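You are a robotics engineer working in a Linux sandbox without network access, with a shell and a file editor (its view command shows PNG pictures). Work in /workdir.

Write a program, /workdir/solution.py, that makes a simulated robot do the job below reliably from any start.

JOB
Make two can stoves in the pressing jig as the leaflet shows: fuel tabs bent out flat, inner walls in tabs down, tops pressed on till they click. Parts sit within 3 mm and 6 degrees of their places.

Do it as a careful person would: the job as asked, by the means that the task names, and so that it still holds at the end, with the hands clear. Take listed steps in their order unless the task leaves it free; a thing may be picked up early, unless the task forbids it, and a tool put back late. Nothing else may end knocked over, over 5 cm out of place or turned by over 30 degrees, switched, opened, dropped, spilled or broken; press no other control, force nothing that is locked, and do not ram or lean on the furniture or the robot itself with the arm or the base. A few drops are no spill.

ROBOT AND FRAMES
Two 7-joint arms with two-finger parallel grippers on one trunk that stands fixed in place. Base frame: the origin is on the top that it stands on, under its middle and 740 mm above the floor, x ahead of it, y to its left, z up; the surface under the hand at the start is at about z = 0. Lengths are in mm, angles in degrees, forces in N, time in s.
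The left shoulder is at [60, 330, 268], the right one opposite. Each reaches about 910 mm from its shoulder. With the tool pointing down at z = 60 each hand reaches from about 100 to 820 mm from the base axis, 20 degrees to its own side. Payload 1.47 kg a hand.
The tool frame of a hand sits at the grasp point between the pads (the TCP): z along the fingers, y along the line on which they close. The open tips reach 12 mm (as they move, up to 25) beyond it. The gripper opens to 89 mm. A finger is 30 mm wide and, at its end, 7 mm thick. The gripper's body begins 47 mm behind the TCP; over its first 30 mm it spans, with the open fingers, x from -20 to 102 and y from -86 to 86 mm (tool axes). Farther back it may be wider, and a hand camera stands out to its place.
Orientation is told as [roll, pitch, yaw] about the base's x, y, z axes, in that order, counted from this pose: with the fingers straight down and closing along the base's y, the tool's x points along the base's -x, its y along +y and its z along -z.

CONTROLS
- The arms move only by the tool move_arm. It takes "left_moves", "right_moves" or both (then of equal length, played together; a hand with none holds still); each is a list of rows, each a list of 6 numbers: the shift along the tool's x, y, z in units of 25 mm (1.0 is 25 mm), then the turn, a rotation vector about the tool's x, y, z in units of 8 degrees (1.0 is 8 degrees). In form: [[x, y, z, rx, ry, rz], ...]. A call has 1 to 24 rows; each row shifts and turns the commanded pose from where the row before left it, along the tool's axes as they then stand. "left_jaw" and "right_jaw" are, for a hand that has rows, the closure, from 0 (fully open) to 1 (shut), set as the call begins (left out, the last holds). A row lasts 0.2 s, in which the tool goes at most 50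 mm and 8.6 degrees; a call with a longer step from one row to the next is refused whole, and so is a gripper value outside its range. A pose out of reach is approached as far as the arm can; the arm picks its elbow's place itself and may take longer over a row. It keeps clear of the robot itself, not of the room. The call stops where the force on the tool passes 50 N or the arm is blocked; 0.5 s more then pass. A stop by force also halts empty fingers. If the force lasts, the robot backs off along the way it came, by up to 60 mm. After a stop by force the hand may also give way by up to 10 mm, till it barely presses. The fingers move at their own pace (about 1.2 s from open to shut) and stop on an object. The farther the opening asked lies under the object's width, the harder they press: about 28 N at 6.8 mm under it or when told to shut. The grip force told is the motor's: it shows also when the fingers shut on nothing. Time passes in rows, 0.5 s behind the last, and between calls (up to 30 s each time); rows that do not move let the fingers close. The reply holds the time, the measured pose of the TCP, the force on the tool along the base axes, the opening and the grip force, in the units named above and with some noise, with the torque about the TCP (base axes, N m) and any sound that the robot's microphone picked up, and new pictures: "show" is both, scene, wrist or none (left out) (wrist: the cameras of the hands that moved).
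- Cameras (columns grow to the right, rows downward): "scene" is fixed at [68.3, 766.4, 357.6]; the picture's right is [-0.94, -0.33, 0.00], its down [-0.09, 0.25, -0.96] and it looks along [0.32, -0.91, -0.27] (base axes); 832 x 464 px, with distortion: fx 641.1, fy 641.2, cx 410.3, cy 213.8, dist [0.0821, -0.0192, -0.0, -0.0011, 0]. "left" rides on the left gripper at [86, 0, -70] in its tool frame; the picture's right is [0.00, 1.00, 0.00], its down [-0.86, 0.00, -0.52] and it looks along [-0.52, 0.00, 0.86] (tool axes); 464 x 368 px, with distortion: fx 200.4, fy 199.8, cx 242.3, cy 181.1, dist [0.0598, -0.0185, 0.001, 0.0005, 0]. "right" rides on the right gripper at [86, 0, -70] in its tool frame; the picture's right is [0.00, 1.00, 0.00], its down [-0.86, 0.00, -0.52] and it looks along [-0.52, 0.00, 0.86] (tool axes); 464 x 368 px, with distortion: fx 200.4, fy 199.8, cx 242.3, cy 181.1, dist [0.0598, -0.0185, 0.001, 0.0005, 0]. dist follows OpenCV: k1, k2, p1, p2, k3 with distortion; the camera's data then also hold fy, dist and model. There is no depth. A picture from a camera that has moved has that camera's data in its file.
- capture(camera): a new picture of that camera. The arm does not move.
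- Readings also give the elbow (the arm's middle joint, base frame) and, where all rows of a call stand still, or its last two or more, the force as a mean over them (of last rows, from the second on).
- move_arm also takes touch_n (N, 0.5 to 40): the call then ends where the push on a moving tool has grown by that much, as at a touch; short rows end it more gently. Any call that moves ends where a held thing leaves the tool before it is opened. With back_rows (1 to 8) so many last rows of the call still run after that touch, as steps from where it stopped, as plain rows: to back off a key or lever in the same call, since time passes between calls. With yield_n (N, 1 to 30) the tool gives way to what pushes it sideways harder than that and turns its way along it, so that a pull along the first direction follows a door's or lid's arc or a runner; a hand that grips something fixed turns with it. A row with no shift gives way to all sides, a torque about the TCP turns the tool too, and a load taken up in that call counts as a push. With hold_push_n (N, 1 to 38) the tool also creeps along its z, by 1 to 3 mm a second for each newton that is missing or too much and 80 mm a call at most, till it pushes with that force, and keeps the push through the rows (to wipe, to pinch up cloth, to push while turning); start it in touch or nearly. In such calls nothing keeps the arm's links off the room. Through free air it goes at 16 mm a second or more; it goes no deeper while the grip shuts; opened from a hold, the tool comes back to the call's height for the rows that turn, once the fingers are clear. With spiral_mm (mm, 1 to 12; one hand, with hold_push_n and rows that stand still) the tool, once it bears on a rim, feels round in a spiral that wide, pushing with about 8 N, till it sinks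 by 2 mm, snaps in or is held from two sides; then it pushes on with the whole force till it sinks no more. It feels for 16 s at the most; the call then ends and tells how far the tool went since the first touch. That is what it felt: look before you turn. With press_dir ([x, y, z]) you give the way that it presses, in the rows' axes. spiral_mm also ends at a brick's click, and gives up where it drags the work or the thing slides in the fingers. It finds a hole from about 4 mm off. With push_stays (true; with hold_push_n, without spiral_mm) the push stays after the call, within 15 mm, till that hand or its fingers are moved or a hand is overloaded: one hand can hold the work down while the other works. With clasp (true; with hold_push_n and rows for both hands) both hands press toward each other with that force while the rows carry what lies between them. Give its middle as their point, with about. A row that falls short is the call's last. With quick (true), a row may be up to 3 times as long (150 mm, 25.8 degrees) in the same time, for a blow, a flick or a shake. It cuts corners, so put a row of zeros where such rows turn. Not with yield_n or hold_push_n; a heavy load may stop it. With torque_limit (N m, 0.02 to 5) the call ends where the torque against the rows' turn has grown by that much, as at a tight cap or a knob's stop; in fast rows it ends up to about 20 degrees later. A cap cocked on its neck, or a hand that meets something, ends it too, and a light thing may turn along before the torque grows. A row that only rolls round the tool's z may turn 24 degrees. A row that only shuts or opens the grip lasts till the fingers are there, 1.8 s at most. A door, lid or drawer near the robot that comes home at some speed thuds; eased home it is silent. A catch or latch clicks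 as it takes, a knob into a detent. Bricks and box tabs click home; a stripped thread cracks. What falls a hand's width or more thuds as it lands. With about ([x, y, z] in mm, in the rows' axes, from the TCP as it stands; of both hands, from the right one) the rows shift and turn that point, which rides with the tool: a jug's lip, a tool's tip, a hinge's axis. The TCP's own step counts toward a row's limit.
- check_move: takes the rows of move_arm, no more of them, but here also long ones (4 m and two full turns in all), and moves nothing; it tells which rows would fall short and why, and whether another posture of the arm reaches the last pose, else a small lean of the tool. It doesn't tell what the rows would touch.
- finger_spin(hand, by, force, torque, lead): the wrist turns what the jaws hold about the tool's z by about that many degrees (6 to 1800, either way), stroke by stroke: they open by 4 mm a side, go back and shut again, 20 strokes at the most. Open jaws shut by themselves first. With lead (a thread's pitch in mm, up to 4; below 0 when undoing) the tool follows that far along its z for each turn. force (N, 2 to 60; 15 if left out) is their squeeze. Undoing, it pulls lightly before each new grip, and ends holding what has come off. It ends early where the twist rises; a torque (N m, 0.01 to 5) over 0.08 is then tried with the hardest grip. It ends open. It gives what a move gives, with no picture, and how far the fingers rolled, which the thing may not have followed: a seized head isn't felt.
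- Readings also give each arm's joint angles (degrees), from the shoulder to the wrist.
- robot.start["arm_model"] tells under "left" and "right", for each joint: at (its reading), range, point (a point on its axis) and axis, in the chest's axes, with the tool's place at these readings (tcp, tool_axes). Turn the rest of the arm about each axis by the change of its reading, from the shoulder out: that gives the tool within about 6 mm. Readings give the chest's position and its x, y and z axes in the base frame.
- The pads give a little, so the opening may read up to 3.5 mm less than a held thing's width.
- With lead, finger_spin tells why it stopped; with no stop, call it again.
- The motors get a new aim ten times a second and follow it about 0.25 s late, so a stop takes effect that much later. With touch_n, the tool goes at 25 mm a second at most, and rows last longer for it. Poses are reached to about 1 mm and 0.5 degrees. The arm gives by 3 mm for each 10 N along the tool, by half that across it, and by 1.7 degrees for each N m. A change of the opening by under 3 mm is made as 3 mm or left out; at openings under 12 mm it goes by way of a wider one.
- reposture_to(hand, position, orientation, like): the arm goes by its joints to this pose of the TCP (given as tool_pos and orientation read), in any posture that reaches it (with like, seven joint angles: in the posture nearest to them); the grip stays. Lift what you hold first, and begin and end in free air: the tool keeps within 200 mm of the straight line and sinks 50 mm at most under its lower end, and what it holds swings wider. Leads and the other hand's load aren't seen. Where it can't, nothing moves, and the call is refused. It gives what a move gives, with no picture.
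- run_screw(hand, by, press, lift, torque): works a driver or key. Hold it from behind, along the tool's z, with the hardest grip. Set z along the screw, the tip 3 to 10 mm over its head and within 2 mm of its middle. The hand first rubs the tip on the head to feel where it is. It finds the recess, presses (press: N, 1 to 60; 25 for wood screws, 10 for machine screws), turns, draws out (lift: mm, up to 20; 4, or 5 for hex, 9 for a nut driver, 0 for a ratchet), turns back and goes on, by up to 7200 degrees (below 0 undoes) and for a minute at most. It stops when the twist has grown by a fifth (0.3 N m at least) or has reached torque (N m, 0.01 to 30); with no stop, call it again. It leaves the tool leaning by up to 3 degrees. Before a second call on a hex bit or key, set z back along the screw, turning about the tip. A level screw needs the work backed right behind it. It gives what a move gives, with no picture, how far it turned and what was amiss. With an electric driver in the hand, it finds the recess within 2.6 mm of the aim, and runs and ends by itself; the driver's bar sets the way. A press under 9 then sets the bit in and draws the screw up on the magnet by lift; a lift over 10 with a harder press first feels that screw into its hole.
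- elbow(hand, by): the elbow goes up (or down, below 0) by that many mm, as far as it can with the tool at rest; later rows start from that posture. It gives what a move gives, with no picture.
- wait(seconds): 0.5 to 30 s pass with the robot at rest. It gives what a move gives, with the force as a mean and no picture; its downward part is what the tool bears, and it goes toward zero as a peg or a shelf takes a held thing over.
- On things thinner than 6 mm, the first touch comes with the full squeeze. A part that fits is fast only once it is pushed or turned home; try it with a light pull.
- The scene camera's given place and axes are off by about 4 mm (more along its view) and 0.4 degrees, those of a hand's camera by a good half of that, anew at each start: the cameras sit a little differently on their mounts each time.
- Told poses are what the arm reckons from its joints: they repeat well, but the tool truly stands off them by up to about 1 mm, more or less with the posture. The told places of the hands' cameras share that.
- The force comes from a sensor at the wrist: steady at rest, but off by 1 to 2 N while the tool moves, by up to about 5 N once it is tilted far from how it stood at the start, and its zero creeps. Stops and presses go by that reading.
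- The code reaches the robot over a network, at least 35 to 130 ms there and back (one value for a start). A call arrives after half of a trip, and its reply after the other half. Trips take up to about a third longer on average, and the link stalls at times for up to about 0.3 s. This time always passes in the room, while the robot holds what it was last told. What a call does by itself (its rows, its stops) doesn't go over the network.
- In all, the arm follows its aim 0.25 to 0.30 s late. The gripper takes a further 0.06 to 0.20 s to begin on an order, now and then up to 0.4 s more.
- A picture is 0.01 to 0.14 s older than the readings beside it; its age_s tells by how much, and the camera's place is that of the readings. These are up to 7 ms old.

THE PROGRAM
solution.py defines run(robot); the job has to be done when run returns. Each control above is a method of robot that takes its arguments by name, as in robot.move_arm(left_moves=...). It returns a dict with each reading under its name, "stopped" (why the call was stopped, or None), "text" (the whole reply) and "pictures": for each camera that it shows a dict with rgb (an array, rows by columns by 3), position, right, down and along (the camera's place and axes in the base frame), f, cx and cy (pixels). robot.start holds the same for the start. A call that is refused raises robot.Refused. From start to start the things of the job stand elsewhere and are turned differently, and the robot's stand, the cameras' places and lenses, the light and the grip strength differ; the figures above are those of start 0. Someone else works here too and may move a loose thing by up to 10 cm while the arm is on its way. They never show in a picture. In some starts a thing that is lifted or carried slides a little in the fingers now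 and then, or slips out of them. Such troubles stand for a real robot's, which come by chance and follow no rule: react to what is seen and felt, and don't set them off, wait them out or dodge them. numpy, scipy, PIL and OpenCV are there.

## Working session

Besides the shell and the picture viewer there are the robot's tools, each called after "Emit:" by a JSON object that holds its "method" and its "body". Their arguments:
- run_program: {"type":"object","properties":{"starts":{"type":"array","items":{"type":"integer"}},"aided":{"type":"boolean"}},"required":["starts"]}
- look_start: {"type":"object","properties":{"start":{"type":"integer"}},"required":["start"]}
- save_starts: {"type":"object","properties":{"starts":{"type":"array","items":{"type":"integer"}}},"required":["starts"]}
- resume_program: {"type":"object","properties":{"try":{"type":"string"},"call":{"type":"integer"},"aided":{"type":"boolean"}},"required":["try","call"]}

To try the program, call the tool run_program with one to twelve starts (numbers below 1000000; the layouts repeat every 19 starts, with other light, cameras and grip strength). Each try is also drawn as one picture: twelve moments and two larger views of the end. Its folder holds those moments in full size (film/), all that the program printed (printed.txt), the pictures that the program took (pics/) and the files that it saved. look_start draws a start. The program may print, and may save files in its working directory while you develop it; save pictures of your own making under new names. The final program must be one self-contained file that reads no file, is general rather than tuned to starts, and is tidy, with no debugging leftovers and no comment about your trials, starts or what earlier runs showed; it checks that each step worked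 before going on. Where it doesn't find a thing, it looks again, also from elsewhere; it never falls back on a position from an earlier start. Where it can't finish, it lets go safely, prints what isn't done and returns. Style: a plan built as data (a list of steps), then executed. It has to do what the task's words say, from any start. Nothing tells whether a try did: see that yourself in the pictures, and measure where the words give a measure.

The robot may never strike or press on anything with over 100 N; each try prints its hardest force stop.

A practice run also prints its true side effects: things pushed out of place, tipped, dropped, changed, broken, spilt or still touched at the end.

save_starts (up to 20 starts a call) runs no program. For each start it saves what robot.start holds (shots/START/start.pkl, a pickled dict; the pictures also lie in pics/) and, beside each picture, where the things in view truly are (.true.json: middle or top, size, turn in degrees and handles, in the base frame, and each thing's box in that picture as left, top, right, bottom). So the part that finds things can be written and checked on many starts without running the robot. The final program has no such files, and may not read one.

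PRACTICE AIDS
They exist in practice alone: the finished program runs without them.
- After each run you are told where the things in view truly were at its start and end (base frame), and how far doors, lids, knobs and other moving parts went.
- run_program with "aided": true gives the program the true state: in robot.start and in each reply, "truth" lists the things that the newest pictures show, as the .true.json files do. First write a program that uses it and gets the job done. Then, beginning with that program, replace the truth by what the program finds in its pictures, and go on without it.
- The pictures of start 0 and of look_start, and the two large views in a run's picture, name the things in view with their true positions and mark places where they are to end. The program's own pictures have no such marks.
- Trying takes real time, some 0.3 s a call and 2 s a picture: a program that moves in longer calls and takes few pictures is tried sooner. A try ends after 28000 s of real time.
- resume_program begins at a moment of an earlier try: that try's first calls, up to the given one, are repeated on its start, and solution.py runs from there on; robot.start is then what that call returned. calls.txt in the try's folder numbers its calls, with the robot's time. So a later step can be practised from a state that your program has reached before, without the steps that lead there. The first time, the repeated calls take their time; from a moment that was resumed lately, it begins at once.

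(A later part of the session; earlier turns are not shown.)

Emit:
{"method": "run_program", "body": {"starts": [700,701,702,703,704,705,706,707,708,709,710,711], "aided": false}}

```text
start 700: the program ran to its end; ended at 1897 s after 1374 calls; force stops 0; side effects: none; picture: runs/039_start700/film.png
truly, at the start (base frame, mm): green can bottom middle [446.0, -289.0, 23.0], turned -88.0 degrees; green inner wall middle [227.0, 47.0, 27.0], turned 28.0 degrees; yellow can bottom middle [440.0, -157.0, 23.0], turned 2.0 degrees; yellow inner wall middle [193.0, -338.0, 27.0], turned 63.0 degrees; green can top middle [315.0, 214.0, 27.0], turned 121.0 degrees; yellow can top middle [335.0, -455.0, 27.0], turned -90.0 degrees; two dot green fuel tab middle [234.0, 26.0, 42.0], turned to 25.0 degrees (shut 0.0, open 90.0); pressing jig middle [335.0, -155.0, 24.0], turned -90.0 degrees; stove making board middle [335.0, -155.0, 15.0], turned -90.0 degrees; stove leaflet middle [603.0, -102.0, 133.0], turned -90.0 degrees; green camp t-shirt middle [596.0, -585.0, 35.0], its own corners (two of the hem, then the upper outer ends) [[677.0, -589.0, 2.0], [601.0, -608.0, 1.0], [580.0, -486.0, 1.0], [657.0, -658.0, 3.0]], the middle of its top edge [504.0, -532.0, 2.0], 17% lying open
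truly, at the end (base frame, mm): green can bottom middle [324.0, -91.0, 43.0], turned -73.0 degrees; green inner wall middle [323.0, -91.0, 48.0], turned 82.0 degrees; yellow can bottom middle [325.0, -220.0, 43.0], turned 2.0 degrees; green can top middle [324.0, -91.0, 57.0], turned 76.0 degrees; yellow can top middle [325.0, -220.0, 57.0], turned -90.0 degrees; green camp t-shirt middle [596.0, -585.0, 35.0], its own corners (two of the hem, then the upper outer ends) [[677.0, -589.0, 2.0], [601.0, -608.0, 1.0], [580.0, -486.0, 1.0], [657.0, -658.0, 3.0]], the middle of its top edge [504.0, -532.0, 2.0], 17% lying open; checked dish towel middle [636.0, 302.0, 24.0], its own corners [[645.0, 170.0, 1.0], [587.0, 269.0, 1.0], [707.0, 418.0, 1.0], [688.0, 262.0, 14.0]], 19% lying open
truly, parts that move: two dot green fuel tab turns from 0 (shut) to 90 (open) degrees: 25 at the start, 25 to 88 on the way, 88 at the end; one dot green fuel tab turns from 0 (shut) to 90 (open) degrees: 25 at the start, 25 to 93 on the way, 93 at the end; one dot yellow fuel tab turns from 0 (shut) to 90 (open) degrees: 25 at the start, 25 to 87.7 on the way, 87.7 at the end; three dot green fuel tab turns from 0 (shut) to 90 (open) degrees: 25 at the start, 25 to 88.6 on the way, 88.6 at the end; three dot yellow fuel tab turns from 0 (shut) to 90 (open) degrees: 25 at the start, 25 to 92.6 on the way, 92.6 at the end; two dot yellow fuel tab turns from 0 (shut) to 90 (open) degrees: 25 at the start, 25 to 92.8 on the way, 92.8 at the end

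start 701: the program ran to its end; ended at 2059 s after 1439 calls; force stops 0; side effects: none; picture: runs/039_start701/film.png
truly, at the start (base frame, mm): green can bottom middle [437.0, -96.0, 23.0], turned 100.0 degrees; green inner wall middle [203.0, 118.0, 27.0], turned -152.0 degrees; yellow can bottom middle [448.0, 20.0, 23.0], turned -127.0 degrees; yellow inner wall middle [265.0, -245.0, 27.0], turned 90.0 degrees; green can top middle [335.0, 245.0, 27.0], turned -90.0 degrees; yellow can top middle [335.0, -355.0, 27.0], turned -90.0 degrees; two dot yellow fuel tab middle [287.0, -248.0, 42.0], turned to 25.0 degrees (shut 0.0, open 90.0); pressing jig middle [335.0, -55.0, 24.0], turned -90.0 degrees; two dot green fuel tab middle [196.0, 139.0, 42.0], turned to 25.0 degrees (shut 0.0, open 90.0); one dot yellow fuel tab middle [251.0, -262.0, 42.0], turned to 25.0 degrees (shut 0.0, open 90.0); stove making board middle [335.0, -55.0, 15.0], turned -90.0 degrees; stove leaflet middle [612.0, -65.0, 133.0], turned -88.0 degrees; checked dish towel middle [636.0, 402.0, 24.0], its own corners [[645.0, 270.0, 1.0], [587.0, 369.0, 1.0], [707.0, 518.0, 1.0], [688.0, 362.0, 14.0]], 19% lying open
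truly, at the end (base frame, mm): green can bottom middle [322.0, 11.0, 43.0], turned 130.0 degrees; green inner wall middle [321.0, 11.0, 48.0], turned 172.0 degrees; yellow can bottom middle [323.0, -121.0, 43.0], turned -125.0 degrees; yellow inner wall middle [323.0, -121.0, 48.0], turned 83.0 degrees; green can top middle [322.0, 11.0, 57.0], turned -118.0 degrees; yellow can top middle [323.0, -121.0, 57.0], turned -15.0 degrees; green camp t-shirt middle [596.0, -485.0, 35.0], its own corners (two of the hem, then the upper outer ends) [[677.0, -489.0, 2.0], [601.0, -508.0, 1.0], [580.0, -386.0, 1.0], [657.0, -558.0, 3.0]], the middle of its top edge [504.0, -432.0, 2.0], 17% lying open; checked dish towel middle [636.0, 402.0, 24.0], its own corners [[645.0, 270.0, 1.0], [587.0, 369.0, 1.0], [707.0, 518.0, 1.0], [688.0, 362.0, 14.0]], 19% lying open
truly, parts that move: two dot yellow fuel tab turns from 0 (shut) to 90 (open) degrees: 25 at the start, 25 to 88.7 on the way, 88.7 at the end; two dot green fuel tab turns from 0 (shut) to 90 (open) degrees: 25 at the start, 25 to 88.2 on the way, 88.2 at the end; one dot yellow fuel tab turns from 0 (shut) to 90 (open) degrees: 25 at the start, 25 to 92.7 on the way, 92.7 at the end; three dot green fuel tab turns from 0 (shut) to 90 (open) degrees: 25 at the start, 25 to 92.6 on the way, 92.6 at the end; three dot yellow fuel tab turns from 0 (shut) to 90 (open) degrees: 25 at the start, 25 to 92.7 on the way, 92.7 at the end; one dot green fuel tab turns from 0 (shut) to 90 (open) degrees: 25 at the start, 25 to 92.6 on the way, 92.6 at the end

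start 702: the program ran to its end; ended at 1968 s after 1371 calls; force stops 0; side effects: none; picture: runs/039_start702/film.png
truly, at the start (base frame, mm): green can bottom middle [433.0, -143.0, 23.0], turned 9.0 degrees; green inner wall middle [265.0, 235.0, 27.0], turned 90.0 degrees; yellow can bottom middle [380.0, 228.0, 23.0], turned -44.0 degrees; yellow inner wall middle [265.0, -145.0, 27.0], turned 90.0 degrees; green can top middle [354.0, 362.0, 27.0], turned 41.0 degrees; yellow can top middle [335.0, -255.0, 27.0], turned -90.0 degrees; stove leaflet middle [609.0, 77.0, 133.0], turned -90.0 degrees; one dot green fuel tab middle [251.0, 218.0, 42.0], turned to 25.0 degrees (shut 0.0, open 90.0); pressing jig middle [335.0, 45.0, 24.0], turned -90.0 degrees; stove making board middle [335.0, 45.0, 15.0], turned -90.0 degrees
truly, at the end (base frame, mm): green can bottom middle [321.0, 111.0, 43.0], turned 42.0 degrees; yellow can bottom middle [322.0, -21.0, 43.0], turned -58.0 degrees; yellow inner wall middle [322.0, -21.0, 48.0], turned -159.0 degrees; green can top middle [321.0, 111.0, 57.0], turned -4.0 degrees; yellow can top middle [322.0, -21.0, 57.0], turned -91.0 degrees; green camp t-shirt middle [596.0, -385.0, 35.0], its own corners (two of the hem, then the upper outer ends) [[677.0, -390.0, 2.0], [601.0, -408.0, 1.0], [580.0, -286.0, 1.0], [657.0, -458.0, 3.0]], the middle of its top edge [504.0, -333.0, 2.0], 17% lying open; checked dish towel middle [636.0, 502.0, 24.0], its own corners [[645.0, 370.0, 1.0], [587.0, 469.0, 1.0], [707.0, 618.0, 1.0], [689.0, 461.0, 14.0]], 19% lying open; cooker leaflet middle [529.0, 955.0, 243.0], turned -90.0 degrees
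truly, parts that move: one dot green fuel tab turns from 0 (shut) to 90 (open) degrees: 25 at the start, 25 to 88.4 on the way, 88.4 at the end; three dot green fuel tab turns from 0 (shut) to 90 (open) degrees: 25 at the start, 25 to 88.5 on the way, 88.5 at the end; two dot yellow fuel tab turns from 0 (shut) to 90 (open) degrees: 25 at the start, 25 to 87.5 on the way, 87.5 at the end; three dot yellow fuel tab turns from 0 (shut) to 90 (open) degrees: 25 at the start, 25 to 88.3 on the way, 88.3 at the end; one dot yellow fuel tab turns from 0 (shut) to 90 (open) degrees: 25 at the start, 25 to 92.6 on the way, 92.6 at the end; two dot green fuel tab turns from 0 (shut) to 90 (open) degrees: 25 at the start, 25 to 87.5 on the way, 87.5 at the end

start 703: the program ran to its end; ended at 2059 s after 1398 calls; force stops 0; side effects: none; picture: runs/039_start703/film.png
truly, at the start (base frame, mm): green can bottom middle [449.0, -75.0, 23.0], turned -59.0 degrees; green inner wall middle [201.0, 151.0, 27.0], turned -97.0 degrees; yellow can bottom middle [443.0, 27.0, 23.0], turned 94.0 degrees; yellow inner wall middle [170.0, -256.0, 23.0], turned 69.0 degrees; green can top middle [352.0, 288.0, 27.0], turned -124.0 degrees; yellow can top middle [335.0, -355.0, 27.0], turned -90.0 degrees; checked dish towel middle [636.0, 402.0, 24.0], its own corners [[645.0, 270.0, 1.0], [587.0, 369.0, 1.0], [707.0, 518.0, 1.0], [689.0, 361.0, 14.0]], 19% lying open; pressing jig middle [335.0, -55.0, 24.0], turned -90.0 degrees; stove making board middle [335.0, -55.0, 15.0], turned -90.0 degrees; one dot green fuel tab middle [217.0, 166.0, 42.0], turned to 25.0 degrees (shut 0.0, open 90.0); stove leaflet middle [610.0, -55.0, 133.0], turned -90.0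 degrees; three dot green fuel tab middle [206.0, 130.0, 42.0], turned to 25.0 degrees (shut 0.0, open 90.0)
truly, at the end (base frame, mm): green can bottom middle [321.0, 10.0, 43.0], turned -45.0 degrees; green inner wall middle [321.0, 11.0, 48.0], turned -172.0 degrees; yellow can bottom middle [322.0, -121.0, 43.0], turned 68.0 degrees; yellow inner wall middle [322.0, -121.0, 48.0], turned 53.0 degrees; green can top middle [321.0, 10.0, 57.0], turned -138.0 degrees; green camp t-shirt middle [596.0, -485.0, 35.0], its own corners (two of the hem, then the upper outer ends) [[677.0, -490.0, 2.0], [601.0, -508.0, 1.0], [580.0, -386.0, 1.0], [657.0, -558.0, 3.0]], the middle of its top edge [504.0, -433.0, 2.0], 17% lying open; checked dish towel middle [636.0, 402.0, 24.0], its own corners [[645.0, 270.0, 1.0], [587.0, 369.0, 1.0], [707.0, 518.0, 1.0], [689.0, 361.0, 14.0]], 19% lying open
truly, parts that move: one dot green fuel tab turns from 0 (shut) to 90 (open) degrees: 25 at the start, 25 to 87.9 on the way, 87.9 at the end; three dot green fuel tab turns from 0 (shut) to 90 (open) degrees: 25 at the start, 25 to 92.4 on the way, 92.4 at the end; two dot green fuel tab turns from 0 (shut) to 90 (open) degrees: 25 at the start, 25 to 92.3 on the way, 92.3 at the end; one dot yellow fuel tab turns from 0 (shut) to 90 (open) degrees: 25 at the start, 25 to 87.6 on the way, 87.6 at the end; three dot yellow fuel tab turns from 0 (shut) to 90 (open) degrees: 25 at the start, 25 to 88.4 on the way, 88.4 at the end; two dot yellow fuel tab turns from 0 (shut) to 90 (open) degrees: 25 at the start, 25 to 92.6 on the way, 92.6 at the end

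start 704: the program ran to its end; ended at 1981 s after 1399 calls; force stops 0; side effects: none; picture: runs/039_start704/film.png
truly, at the start (base frame, mm): green can bottom middle [441.0, -251.0, 23.0], turned -166.0 degrees; green inner wall middle [265.0, 85.0, 27.0], turned 90.0 degrees; yellow can bottom middle [439.0, -84.0, 23.0], turned -2.0 degrees; yellow inner wall middle [265.0, -295.0, 27.0], turned 90.0 degrees; green can top middle [345.0, 169.0, 27.0], turned 165.0 degrees; yellow can top middle [335.0, -405.0, 27.0], turned -90.0 degrees; two dot green fuel tab middle [287.0, 82.0, 42.0], turned to 25.0 degrees (shut 0.0, open 90.0); green camp t-shirt middle [596.0, -535.0, 35.0], its own corners (two of the hem, then the upper outer ends) [[677.0, -540.0, 2.0], [601.0, -558.0, 1.0], [580.0, -436.0, 1.0], [657.0, -608.0, 3.0]], the middle of its top edge [504.0, -483.0, 2.0], 17% lying open; one dot green fuel tab middle [251.0, 68.0, 42.0], turned to 25.0 degrees (shut 0.0, open 90.0); three dot green fuel tab middle [257.0, 105.0, 42.0], turned to 25.0 degrees (shut 0.0, open 90.0); stove leaflet middle [611.0, -80.0, 133.0], turned -91.0 degrees; pressing jig middle [335.0, -105.0, 24.0], turned -90.0 degrees; stove making board middle [335.0, -105.0, 15.0], turned -90.0 degrees
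truly, at the end (base frame, mm): green can bottom middle [325.0, -41.0, 43.0], turned -151.0 degrees; green inner wall middle [325.0, -41.0, 48.0], turned 52.0 degrees; yellow can bottom middle [326.0, -170.0, 43.0], turned 13.0 degrees; yellow inner wall middle [326.0, -171.0, 48.0], turned -84.0 degrees; green can top middle [325.0, -41.0, 57.0], turned 165.0 degrees; yellow can top middle [326.0, -170.0, 57.0], turned -75.0 degrees; green camp t-shirt middle [596.0, -535.0, 35.0], its own corners (two of the hem, then the upper outer ends) [[677.0, -540.0, 2.0], [601.0, -558.0, 1.0], [580.0, -436.0, 1.0], [657.0, -608.0, 3.0]], the middle of its top edge [504.0, -483.0, 2.0], 17% lying open; checked dish towel middle [636.0, 352.0, 24.0], its own corners [[645.0, 220.0, 1.0], [587.0, 319.0, 1.0], [707.0, 468.0, 1.0], [689.0, 311.0, 14.0]], 19% lying open
truly, parts that move: two dot green fuel tab turns from 0 (shut) to 90 (open) degrees: 25 at the start, 25 to 92.7 on the way, 92.7 at the end; one dot green fuel tab turns from 0 (shut) to 90 (open) degrees: 25 at the start, 25 to 88.9 on the way, 88.9 at the end; three dot green fuel tab turns from 0 (shut) to 90 (open) degrees: 25 at the start, 25 to 92.5 on the way, 92.5 at the end; one dot yellow fuel tab turns from 0 (shut) to 90 (open) degrees: 25 at the start, 25 to 89 on the way, 89 at the end; three dot yellow fuel tab turns from 0 (shut) to 90 (open) degrees: 25 at the start, 25 to 92.6 on the way, 92.6 at the end; two dot yellow fuel tab turns from 0 (shut) to 90 (open) degrees: 25 at the start, 25 to 88.6 on the way, 88.6 at the end

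start 705: the program ran to its end; ended at 1988 s after 1487 calls; force stops 0; side effects: none; picture: runs/039_start705/film.png
truly, at the start (base frame, mm): green can bottom middle [440.0, -101.0, 23.0], turned -13.0 degrees; green inner wall middle [199.0, 26.0, 27.0], turned 81.0 degrees; yellow can bottom middle [444.0, 5.0, 23.0], turned -169.0 degrees; yellow inner wall middle [194.0, -329.0, 27.0], turned -177.0 degrees; green can top middle [319.0, 274.0, 18.0], turned -155.0 degrees; yellow can top middle [335.0, -455.0, 27.0], turned -90.0 degrees; pressing jig middle [335.0, -155.0, 24.0], turned -90.0 degrees; stove making board middle [335.0, -155.0, 15.0], turned -90.0 degrees; stove leaflet middle [604.0, -136.0, 133.0], turned -92.0 degrees; checked dish towel middle [636.0, 302.0, 24.0], its own corners [[645.0, 170.0, 1.0], [587.0, 269.0, 1.0], [707.0, 418.0, 1.0], [689.0, 261.0, 14.0]], 19% lying open; three dot green fuel tab middle [194.0, 47.0, 42.0], turned to 25.0 degrees (shut 0.0, open 90.0); one dot yellow fuel tab middle [212.0, -342.0, 42.0], turned to 25.0 degrees (shut 0.0, open 90.0)
truly, at the end (base frame, mm): green can bottom middle [322.0, -91.0, 43.0], turned 1.0 degrees; green inner wall middle [323.0, -91.0, 48.0], turned 66.0 degrees; yellow can bottom middle [322.0, -221.0, 43.0], turned 131.0 degrees; yellow inner wall middle [321.0, -220.0, 48.0], turned -96.0 degrees; green can top middle [322.0, -91.0, 57.0], turned 115.0 degrees; yellow can top middle [322.0, -221.0, 57.0], turned -90.0 degrees; green camp t-shirt middle [596.0, -585.0, 35.0], its own corners (two of the hem, then the upper outer ends) [[677.0, -590.0, 2.0], [601.0, -608.0, 1.0], [580.0, -486.0, 1.0], [657.0, -658.0, 3.0]], the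 middle of its top edge [504.0, -533.0, 2.0], 17% lying open; checked dish towel middle [636.0, 302.0, 24.0], its own corners [[645.0, 170.0, 1.0], [587.0, 269.0, 1.0], [707.0, 418.0, 1.0], [689.0, 261.0, 14.0]], 19% lying open; cooker leaflet middle [529.0, 755.0, 243.0], turned -90.0 degrees
truly, parts that move: three dot green fuel tab turns from 0 (shut) to 90 (open) degrees: 25 at the start, 25 to 91.9 on the way, 91.9 at the end; one dot yellow fuel tab turns from 0 (shut) to 90 (open) degrees: 25 at the start, 25 to 89.2 on the way, 89.2 at the end; one dot green fuel tab turns from 0 (shut) to 90 (open) degrees: 25 at the start, 25 to 89.1 on the way, 89.1 at the end; three dot yellow fuel tab turns from 0 (shut) to 90 (open) degrees: 25 at the start, 25 to 92.5 on the way, 92.5 at the end; two dot yellow fuel tab turns from 0 (shut) to 90 (open) degrees: 25 at the start, 25 to 89.5 on the way, 89.5 at the end; two dot green fuel tab turns from 0 (shut) to 90 (open) degrees: 25 at the start, 25 to 87.8 on the way, 87.8 at the end

start 706: the program ran to its end; ended at 1940 s after 1417 calls; force stops 0; side effects: none; picture: runs/039_start706/film.png
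truly, at the start (base frame, mm): green can bottom middle [444.0, -125.0, 23.0], turned -154.0 degrees; green inner wall middle [200.0, 156.0, 27.0], turned -91.0 degrees; yellow can bottom middle [395.0, 145.0, 23.0], turned -90.0 degrees; yellow inner wall middle [172.0, -252.0, 24.0], turned 93.0 degrees; green can top middle [325.0, 300.0, 27.0], turned 159.0 degrees; yellow can top middle [335.0, -355.0, 27.0], turned -90.0 degrees; pressing jig middle [335.0, -55.0, 24.0], turned -90.0 degrees; stove making board middle [335.0, -55.0, 15.0], turned -90.0 degrees; stove leaflet middle [610.0, -44.0, 133.0], turned -91.0 degrees; three dot green fuel tab middle [208.0, 136.0, 42.0], turned to 25.0 degrees (shut 0.0, open 90.0); one dot yellow fuel tab middle [155.0, -270.0, 34.0], turned to 25.0 degrees (shut 0.0, open 90.0); checked dish towel middle [636.0, 402.0, 24.0], its own corners [[645.0, 270.0, 1.0], [587.0, 369.0, 1.0], [707.0, 518.0, 1.0], [688.0, 362.0, 14.0]], 19% lying open
truly, at the end (base frame, mm): green can bottom middle [324.0, 11.0, 43.0], turned -153.0 degrees; yellow can bottom middle [325.0, -121.0, 43.0], turned -120.0 degrees; yellow inner wall middle [325.0, -120.0, 48.0], turned 67.0 degrees; green can top middle [324.0, 11.0, 57.0], turned 159.0 degrees; yellow can top middle [325.0, -121.0, 57.0], turned -60.0 degrees; green camp t-shirt middle [596.0, -485.0, 35.0], its own corners (two of the hem, then the upper outer ends) [[677.0, -489.0, 2.0], [601.0, -508.0, 1.0], [580.0, -386.0, 1.0], [657.0, -558.0, 3.0]], the middle of its top edge [504.0, -432.0, 2.0], 17% lying open; checked dish towel middle [636.0, 402.0, 24.0], its own corners [[645.0, 270.0, 1.0], [587.0, 369.0, 1.0], [707.0, 518.0, 1.0], [688.0, 362.0, 14.0]],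 19% lying open
truly, parts that move: three dot green fuel tab turns from 0 (shut) to 90 (open) degrees: 25 at the start, 25 to 87.8 on the way, 87.8 at the end; one dot yellow fuel tab turns from 0 (shut) to 90 (open) degrees: 25 at the start, 25 to 88.4 on the way, 88.4 at the end; two dot green fuel tab turns from 0 (shut) to 90 (open) degrees: 25 at the start, 25 to 89 on the way, 89 at the end; three dot yellow fuel tab turns from 0 (shut) to 90 (open) degrees: 25 at the start, 25 to 87.7 on the way, 87.7 at the end; one dot green fuel tab turns from 0 (shut) to 90 (open) degrees: 25 at the start, 25 to 92.6 on the way, 92.6 at the end; two dot yellow fuel tab turns from 0 (shut) to 90 (open) degrees: 25 at the start, 25 to 92.6 on the way, 92.6 at the end

start 707: the program ran to its end; ended at 2112 s after 1488 calls; force stops 0; side effects: none; picture: runs/039_start707/film.png
truly, at the start (base frame, mm): green can bottom middle [442.0, -112.0, 23.0], turned 80.0 degrees; green inner wall middle [209.0, 252.0, 27.0], turned 16.0 degrees; yellow can bottom middle [441.0, 137.0, 23.0], turned 67.0 degrees; yellow inner wall middle [194.0, -169.0, 27.0], turned -66.0 degrees; green can top middle [311.0, 379.0, 27.0], turned -54.0 degrees; yellow can top middle [335.0, -255.0, 27.0], turned -90.0 degrees; pressing jig middle [335.0, 45.0, 24.0], turned -90.0 degrees; stove leaflet middle [604.0, 52.0, 133.0], turned -89.0 degrees; stove making board middle [335.0, 45.0, 15.0], turned -90.0 degrees; cooker leaflet middle [529.0, 955.0, 243.0], turned -90.0 degrees
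truly, at the end (base frame, mm): green can bottom middle [321.0, 111.0, 43.0], turned 81.0 degrees; yellow can bottom middle [323.0, -20.0, 43.0], turned 53.0 degrees; yellow inner wall middle [323.0, -21.0, 48.0], turned -127.0 degrees; green can top middle [321.0, 111.0, 57.0], turned -128.0 degrees; yellow can top middle [323.0, -20.0, 57.0], turned -73.0 degrees; green camp t-shirt middle [596.0, -385.0, 35.0], its own corners (two of the hem, then the upper outer ends) [[677.0, -390.0, 2.0], [601.0, -408.0, 1.0], [580.0, -286.0, 1.0], [657.0, -458.0, 3.0]], the middle of its top edge [504.0, -333.0, 2.0], 17% lying open; checked dish towel middle [636.0, 502.0, 24.0], its own corners [[645.0, 370.0, 1.0], [587.0, 469.0, 1.0], [707.0, 618.0, 1.0], [689.0, 461.0, 14.0]], 19% lying open; cooker leaflet middle [529.0, 955.0, 243.0], turned -90.0 degrees
truly, parts that move: one dot green fuel tab turns from 0 (shut) to 90 (open) degrees: 25 at the start, 25 to 87.7 on the way, 87.7 at the end; two dot green fuel tab turns from 0 (shut) to 90 (open) degrees: 25 at the start, 25 to 92.5 on the way, 92.5 at the end; two dot yellow fuel tab turns from 0 (shut) to 90 (open) degrees: 25 at the start, 25 to 92.5 on the way, 92.5 at the end; one dot yellow fuel tab turns from 0 (shut) to 90 (open) degrees: 25 at the start, 25 to 88 on the way, 88 at the end; three dot yellow fuel tab turns from 0 (shut) to 90 (open) degrees: 25 at the start, 25 to 92.6 on the way, 92.6 at the end; three dot green fuel tab turns from 0 (shut) to 90 (open) degrees: 25 at the start, 25 to 92.3 on the way, 92.3 at the end

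start 708: the program ran to its end; ended at 1968 s after 1417 calls; force stops 0; side effects: none; picture: runs/039_start708/film.png
truly, at the start (base frame, mm): green can bottom middle [398.0, -53.0, 23.0], turned 162.0 degrees; green inner wall middle [150.0, 186.0, 27.0], turned -72.0 degrees; yellow can bottom middle [319.0, 171.0, 23.0], turned -14.0 degrees; yellow inner wall middle [125.0, -198.0, 24.0], turned 132.0 degrees; green can top middle [264.0, 321.0, 27.0], turned 37.0 degrees; yellow can top middle [285.0, -305.0, 27.0], turned -90.0 degrees; checked dish towel middle [586.0, 452.0, 24.0], its own corners [[595.0, 320.0, 1.0], [537.0, 419.0, 1.0], [657.0, 568.0, 1.0], [638.0, 411.0, 14.0]], 19% lying open; stove leaflet middle [555.0, -37.0, 133.0], turned -88.0 degrees; pressing jig middle [285.0, -5.0, 24.0], turned -90.0 degrees; stove making board middle [285.0, -5.0, 15.0], turned -90.0 degrees
truly, at the end (base frame, mm): green can bottom middle [274.0, 61.0, 43.0], turned 177.0 degrees; green inner wall middle [274.0, 61.0, 48.0], turned -28.0 degrees; yellow can bottom middle [274.0, -71.0, 43.0], turned -14.0 degrees; yellow inner wall middle [274.0, -70.0, 48.0], turned -37.0 degrees; green can top middle [274.0, 61.0, 57.0], turned 52.0 degrees; yellow can top middle [274.0, -71.0, 57.0], turned -90.0 degrees; green camp t-shirt middle [546.0, -435.0, 35.0], its own corners (two of the hem, then the upper outer ends) [[627.0, -439.0, 2.0], [551.0, -458.0, 1.0], [530.0, -336.0, 1.0], [607.0, -508.0, 3.0]], the middle of its top edge [454.0, -383.0, 2.0], 17% lying open; checked dish towel middle [586.0, 452.0, 24.0], its own corners [[595.0, 320.0, 1.0], [537.0, 419.0, 1.0], [657.0, 568.0, 1.0], [638.0, 411.0, 14.0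]], 19% lying open
truly, parts that move: three dot green fuel tab turns from 0 (shut) to 90 (open) degrees: 25 at the start, 25 to 93.1 on the way, 93.1 at the end; two dot green fuel tab turns from 0 (shut) to 90 (open) degrees: 25 at the start, 25 to 92.8 on the way, 92.8 at the end; three dot yellow fuel tab turns from 0 (shut) to 90 (open) degrees: 25 at the start, 25 to 88.1 on the way, 88.1 at the end; two dot yellow fuel tab turns from 0 (shut) to 90 (open) degrees: 25 at the start, 25 to 92.5 on the way, 92.5 at the end; one dot yellow fuel tab turns from 0 (shut) to 90 (open) degrees: 25 at the start, 25 to 92.5 on the way, 92.5 at the end; one dot green fuel tab turns from 0 (shut) to 90 (open) degrees: 25 at the start, 25 to 88.2 on the way, 88.2 at the end

start 709: the program ran to its end; ended at 1936 s after 1394 calls; force stops 0; side effects: none; picture: runs/039_start709/film.png
truly, at the start (base frame, mm): green can bottom middle [397.0, -114.0, 23.0], turned 147.0 degrees; green inner wall middle [124.0, 45.0, 24.0], turned 170.0 degrees; yellow can bottom middle [339.0, 62.0, 23.0], turned 102.0 degrees; yellow inner wall middle [215.0, -345.0, 27.0], turned 90.0 degrees; green can top middle [262.0, 212.0, 27.0], turned -31.0 degrees; yellow can top middle [285.0, -455.0, 27.0], turned -90.0 degrees; stove leaflet middle [552.0, -101.0, 133.0], turned -90.0 degrees; pressing jig middle [285.0, -155.0, 24.0], turned -90.0 degrees; checked dish towel middle [586.0, 302.0, 24.0], its own corners [[595.0, 170.0, 1.0], [537.0, 269.0, 1.0], [657.0, 418.0, 1.0], [639.0, 261.0, 14.0]], 19% lying open; stove making board middle [285.0, -155.0, 15.0], turned -90.0 degrees; one dot yellow fuel tab middle [201.0, -362.0, 42.0], turned to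 25.0 degrees (shut 0.0, open 90.0)
truly, at the end (base frame, mm): green can bottom middle [277.0, -91.0, 43.0], turned 151.0 degrees; green inner wall middle [277.0, -92.0, 48.0], turned -52.0 degrees; yellow can bottom middle [277.0, -221.0, 43.0], turned 117.0 degrees; yellow inner wall middle [277.0, -221.0, 48.0], turned -69.0 degrees; green can top middle [277.0, -91.0, 57.0], turned -61.0 degrees; yellow can top middle [277.0, -221.0, 57.0], turned 15.0 degrees; green camp t-shirt middle [546.0, -585.0, 35.0], its own corners (two of the hem, then the upper outer ends) [[627.0, -590.0, 2.0], [551.0, -608.0, 1.0], [530.0, -486.0, 1.0], [607.0, -658.0, 3.0]], the middle of its top edge [454.0, -533.0, 2.0], 17% lying open; checked dish towel middle [586.0, 302.0, 24.0], its own corners [[595.0, 170.0, 1.0], [537.0, 269.0, 1.0], [657.0, 418.0, 1.0], [639.0, 261.0, 14.0]], 19% lying open; cooker leaflet middle [479.0, 755.0, 243.0], turned -90.0 degrees
truly, parts that move: one dot yellow fuel tab turns from 0 (shut) to 90 (open) degrees: 25 at the start, 25 to 91.8 on the way, 91.8 at the end; three dot green fuel tab turns from 0 (shut) to 90 (open) degrees: 25 at the start, 25 to 88.4 on the way, 88.4 at the end; three dot yellow fuel tab turns from 0 (shut) to 90 (open) degrees: 25 at the start, 25 to 87.5 on the way, 87.5 at the end; two dot yellow fuel tab turns from 0 (shut) to 90 (open) degrees: 25 at the start, 25 to 92 on the way, 92 at the end; one dot green fuel tab turns from 0 (shut) to 90 (open) degrees: 25 at the start, 25 to 92.1 on the way, 92.1 at the end; two dot green fuel tab turns from 0 (shut) to 90 (open) degrees: 25 at the start, 25 to 88.8 on the way, 88.8 at the end

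start 710: the program ran to its end; ended at 1962 s after 1360 calls; force stops 0; side effects: none; picture: runs/039_start710/film.png
truly, at the start (base frame, mm): green can bottom middle [432.0, -252.0, 23.0], turned 152.0 degrees; green inner wall middle [265.0, 135.0, 27.0], turned 90.0 degrees; yellow can bottom middle [365.0, 143.0, 23.0], turned -78.0 degrees; yellow inner wall middle [265.0, -245.0, 27.0], turned 90.0 degrees; green can top middle [347.0, 357.0, 18.0], turned 166.0 degrees; yellow can top middle [335.0, -355.0, 27.0], turned -90.0 degrees; pressing jig middle [335.0, -55.0, 24.0], turned -90.0 degrees; three dot green fuel tab middle [257.0, 155.0, 42.0], turned to 25.0 degrees (shut 0.0, open 90.0); one dot green fuel tab middle [251.0, 118.0, 42.0], turned to 25.0 degrees (shut 0.0, open 90.0); stove making board middle [335.0, -55.0, 15.0], turned -90.0 degrees; stove leaflet middle [609.0, -98.0, 133.0], turned -91.0 degrees; two dot yellow fuel tab middle [287.0, -248.0, 42.0], turned to 25.0 degrees (shut 0.0, open 90.0); one dot yellow fuel tab middle [251.0, -262.0, 42.0], turned to 25.0 degrees (shut 0.0, open 90.0); checked dish towel middle [636.0, 402.0, 24.0], its own corners [[645.0, 270.0, 1.0], [587.0, 369.0, 1.0], [707.0, 518.0, 1.0], [688.0, 362.0, 14.0]], 19% lying open
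truly, at the end (base frame, mm): green can bottom middle [322.0, 11.0, 43.0], turned 152.0 degrees; green inner wall middle [322.0, 11.0, 48.0], turned 65.0 degrees; yellow can bottom middle [323.0, -121.0, 43.0], turned -108.0 degrees; yellow inner wall middle [323.0, -121.0, 48.0], turned 82.0 degrees; green can top middle [322.0, 11.0, 57.0], turned 60.0 degrees; yellow can top middle [323.0, -121.0, 57.0], turned -90.0 degrees; green camp t-shirt middle [596.0, -485.0, 35.0], its own corners (two of the hem, then the upper outer ends) [[677.0, -489.0, 2.0], [601.0, -508.0, 1.0], [580.0, -386.0, 1.0], [657.0, -558.0, 3.0]], the middle of its top edge [504.0, -432.0, 2.0], 17% lying open; checked dish towel middle [636.0, 402.0, 24.0], its own corners [[645.0, 270.0, 1.0], [587.0, 369.0, 1.0], [707.0, 518.0, 1.0], [688.0, 362.0, 14.0]], 19% lying open; cooker leaflet middle [528.0, 855.0, 243.0], turned -90.0 degrees
truly, parts that move: three dot green fuel tab turns from 0 (shut) to 90 (open) degrees: 25 at the start, 25 to 92.6 on the way, 92.6 at the end; one dot green fuel tab turns from 0 (shut) to 90 (open) degrees: 25 at the start, 25 to 88.1 on the way, 88.1 at the end; two dot yellow fuel tab turns from 0 (shut) to 90 (open) degrees: 25 at the start, 25 to 92.4 on the way, 92.4 at the end; one dot yellow fuel tab turns from 0 (shut) to 90 (open) degrees: 25 at the start, 25 to 92.3 on the way, 92.3 at the end; two dot green fuel tab turns from 0 (shut) to 90 (open) degrees: 25 at the start, 25 to 87.7 on the way, 87.7 at the end; three dot yellow fuel tab turns from 0 (shut) to 90 (open) degrees: 25 at the start, 25 to 88.4 on the way, 88.4 at the end

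start 711: the program ran to its end; ended at 1866 s after 1376 calls; force stops 0; side effects: none; picture: runs/039_start711/film.png
truly, at the start (base frame, mm): green can bottom middle [425.0, -152.0, 23.0], turned -113.0 degrees; green inner wall middle [265.0, 235.0, 27.0], turned 90.0 degrees; yellow can bottom middle [421.0, 255.0, 23.0], turned 176.0 degrees; yellow inner wall middle [176.0, -152.0, 25.0], turned 116.0 degrees; green can top middle [303.0, 411.0, 27.0], turned 98.0 degrees; yellow can top middle [335.0, -255.0, 27.0], turned -90.0 degrees; one dot green fuel tab middle [251.0, 218.0, 42.0], turned to 25.0 degrees (shut 0.0, open 90.0); stove leaflet middle [611.0, 123.0, 133.0], turned -90.0 degrees; pressing jig middle [335.0, 45.0, 24.0], turned -90.0 degrees; stove making board middle [335.0, 45.0, 15.0], turned -90.0 degrees
truly, at the end (base frame, mm): green can bottom middle [322.0, 111.0, 43.0], turned -113.0 degrees; green inner wall middle [322.0, 112.0, 48.0], turned -83.0 degrees; yellow can bottom middle [324.0, -20.0, 43.0], turned 166.0 degrees; yellow inner wall middle [324.0, -21.0, 48.0], turned 83.0 degrees; green can top middle [322.0, 111.0, 57.0], turned 98.0 degrees; yellow can top middle [324.0, -20.0, 57.0], turned -75.0 degrees; green camp t-shirt middle [596.0, -385.0, 35.0], its own corners (two of the hem, then the upper outer ends) [[677.0, -390.0, 2.0], [601.0, -408.0, 1.0], [580.0, -286.0, 1.0], [657.0, -458.0, 3.0]], the middle of its top edge [504.0, -333.0, 2.0], 17% lying open; checked dish towel middle [636.0, 502.0, 24.0], its own corners [[645.0, 370.0, 1.0], [587.0, 469.0, 1.0], [707.0, 618.0, 1.0], [689.0, 461.0, 14.0]], 19% lying open; cooker leaflet middle [529.0, 955.0, 243.0], turned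 -90.0 degrees
truly, parts that move: one dot green fuel tab turns from 0 (shut) to 90 (open) degrees: 25 at the start, 25 to 92.8 on the way, 92.8 at the end; two dot green fuel tab turns from 0 (shut) to 90 (open) degrees: 25 at the start, 25 to 92.9 on the way, 92.9 at the end; three dot green fuel tab turns from 0 (shut) to 90 (open) degrees: 25 at the start, 25 to 88.9 on the way, 88.9 at the end; three dot yellow fuel tab turns from 0 (shut) to 90 (open) degrees: 25 at the start, 25 to 92.7 on the way, 92.7 at the end; two dot yellow fuel tab turns from 0 (shut) to 90 (open) degrees: 25 at the start, 25 to 87.9 on the way, 87.9 at the end; one dot yellow fuel tab turns from 0 (shut) to 90 (open) degrees: 25 at the start, 25 to 88.8 on the way, 88.8 at the end
```

```bash
cd /workdir/runs; for s in 700 701 702 703 704 705 706 707 708 709 710 711; do echo "== $s"; cat 039_start$s/printed.txt | head -30; done; cat ../dev/endcheck.py
```

```text
== 700
== 701
== 702
== 703
== 704
== 705
== 706
== 707
== 708
== 709
== 710
== 711
import sys,glob,json,cv2,numpy as np
def loc(f,p):
    c=json.load(open(f[:-3]+'json')); d=np.array(p)-c['position']; return c,[d@c[k] for k in('right','down','along')]
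def crop(f,p):
    c,(x,y,z)=loc(f,p); x/=z;y/=z
    r=x*x+y*y; b=1+r*(c['dist'][0]+r*c['dist'][1]); h=int(200*46/z)
    return cv2.resize(cv2.getRectSubPix(cv2.imread(f),(2*h,2*h),(float(c['cx']+c['f']*x*b),float(c['cy']+c['fy']*y*b))),(200,200),interpolation=cv2.INTER_CUBIC)
def aimed(f,p):
    c,v=loc(f,p)
    return min(np.linalg.norm(np.array([a,-.25,1])/np.linalg.norm([a,-.25,1])*d-v) for a in(-.75,-.4,0,.4,.75) for d in(135,155,175))<11
run=sys.argv[1]; ends=eval(sys.argv[2]); rows=[]
for s,wells in ends.items():
    fs=sorted([f for f in glob.glob(f'{run}_start{s}/pics/*.png') if not f.split('/')[-1].startswith('000')],key=lambda f:int(f.split('/')[-1].split('_')[0]))
    ims=[]
    for w in wells:
        ok=[aimed(f,[*w,60]) for f in fs]; groups=[]; i=len(fs)-3
        while i>=0:
            if all(ok[i:i+3]): groups.append(i); i-=3
            else: i-=1
        ims+=[crop(fs[groups[2]],[*w,52]),crop(fs[groups[0]],[*w,55])]
    row=np.clip(255*(np.hstack(ims)/255.)**.7,0,255).astype(np.uint8); cv2.putText(row,str(s),(3,18),0,.6,(255,255,255),2); rows.append(row)
if len(rows)%2: rows.append(rows[0]*0)
n=len(rows)//2; cv2.imwrite(f'/workdir/dev/end_{run}.png',np.hstack([np.vstack(rows[:n]),np.vstack(rows[n:])]))
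```

View /workdir/runs/039_start703/film.png

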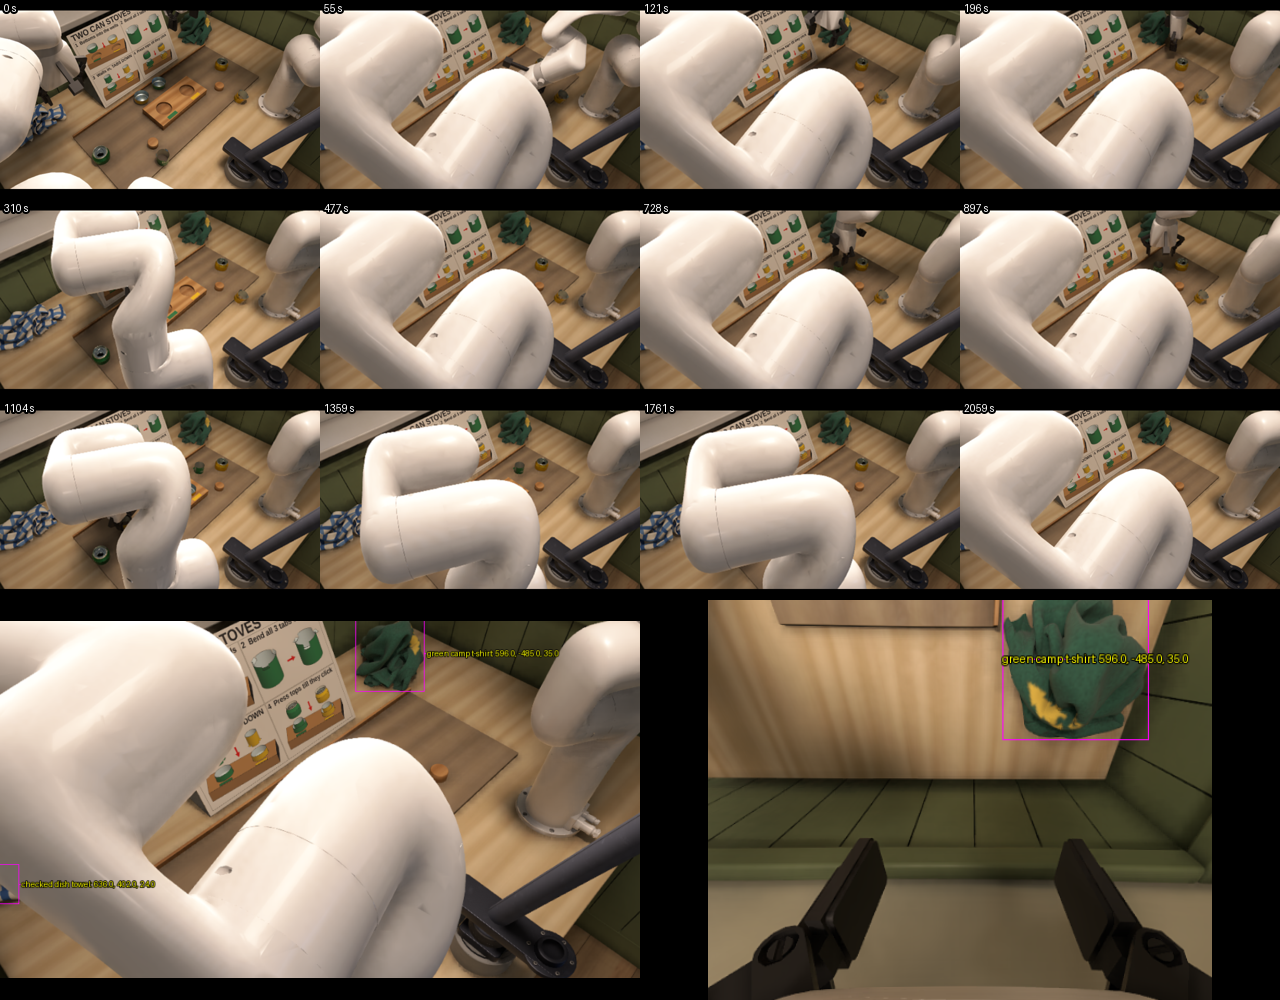

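```bash
cd /workdir/runs; ls 039_start703; wc -c 039_start7*/printed.txt; grep -n "print" ../solution.py; python3 ../dev/endcheck.py 039 "{700:((324,-91),(325,-220)),701:((322,11),(323,-121)),702:((321,111),(322,-21)),703:((321,10),(322,-121)),704:((325,-41),(326,-170)),705:((322,-91),(322,-221)),706:((324,11),(325,-121)),707:((321,111),(323,-20)),708:((274,61),(274,-71)),709:((277,-91),(277,-221)),710:((322,11),(323,-121)),711:((322,111),(324,-20))}"; for s in 700 701 702 703 704 705 706 707 708 709 710 711; do echo "$s clicks: $(grep -c -i -E 'click|snap' 039_start$s/calls.txt) thuds: $(grep -c -i 'thud' 039_start$s/calls.txt)"; done; tail -5 039_start703/calls.txt | cut -c1-300
```

```text
calls.txt
film
film.png
pics
printed.txt
solution.py
0 039_start700/printed.txt
0 039_start701/printed.txt
0 039_start702/printed.txt
0 039_start703/printed.txt
0 039_start704/printed.txt
0 039_start705/printed.txt
0 039_start706/printed.txt
0 039_start707/printed.txt
0 039_start708/printed.txt
0 039_start709/printed.txt
0 039_start710/printed.txt
0 039_start711/printed.txt
0 total
1762:            print(f"Trouble at '{words}': {trouble}")
1770:            print("Not done:", "; ".join(words for words, *_ in PLAN[index:]))
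700 clicks: 0 thuds: 0
701 clicks: 0 thuds: 0
702 clicks: 0 thuds: 0
703 clicks: 0 thuds: 0
704 clicks: 0 thuds: 0
705 clicks: 0 thuds: 0
706 clicks: 0 thuds: 0
707 clicks: 0 thuds: 0
708 clicks: 0 thuds: 0
709 clicks: 0 thuds: 0
710 clicks: 0 thuds: 0
711 clicks: 0 thuds: 0
1394 2054.2 s move_arm
1395 2054.3 s capture
1396 2055.3 s move_arm
1397 2056.9 s reposture_to
1398 2059.3 s reposture_to
```

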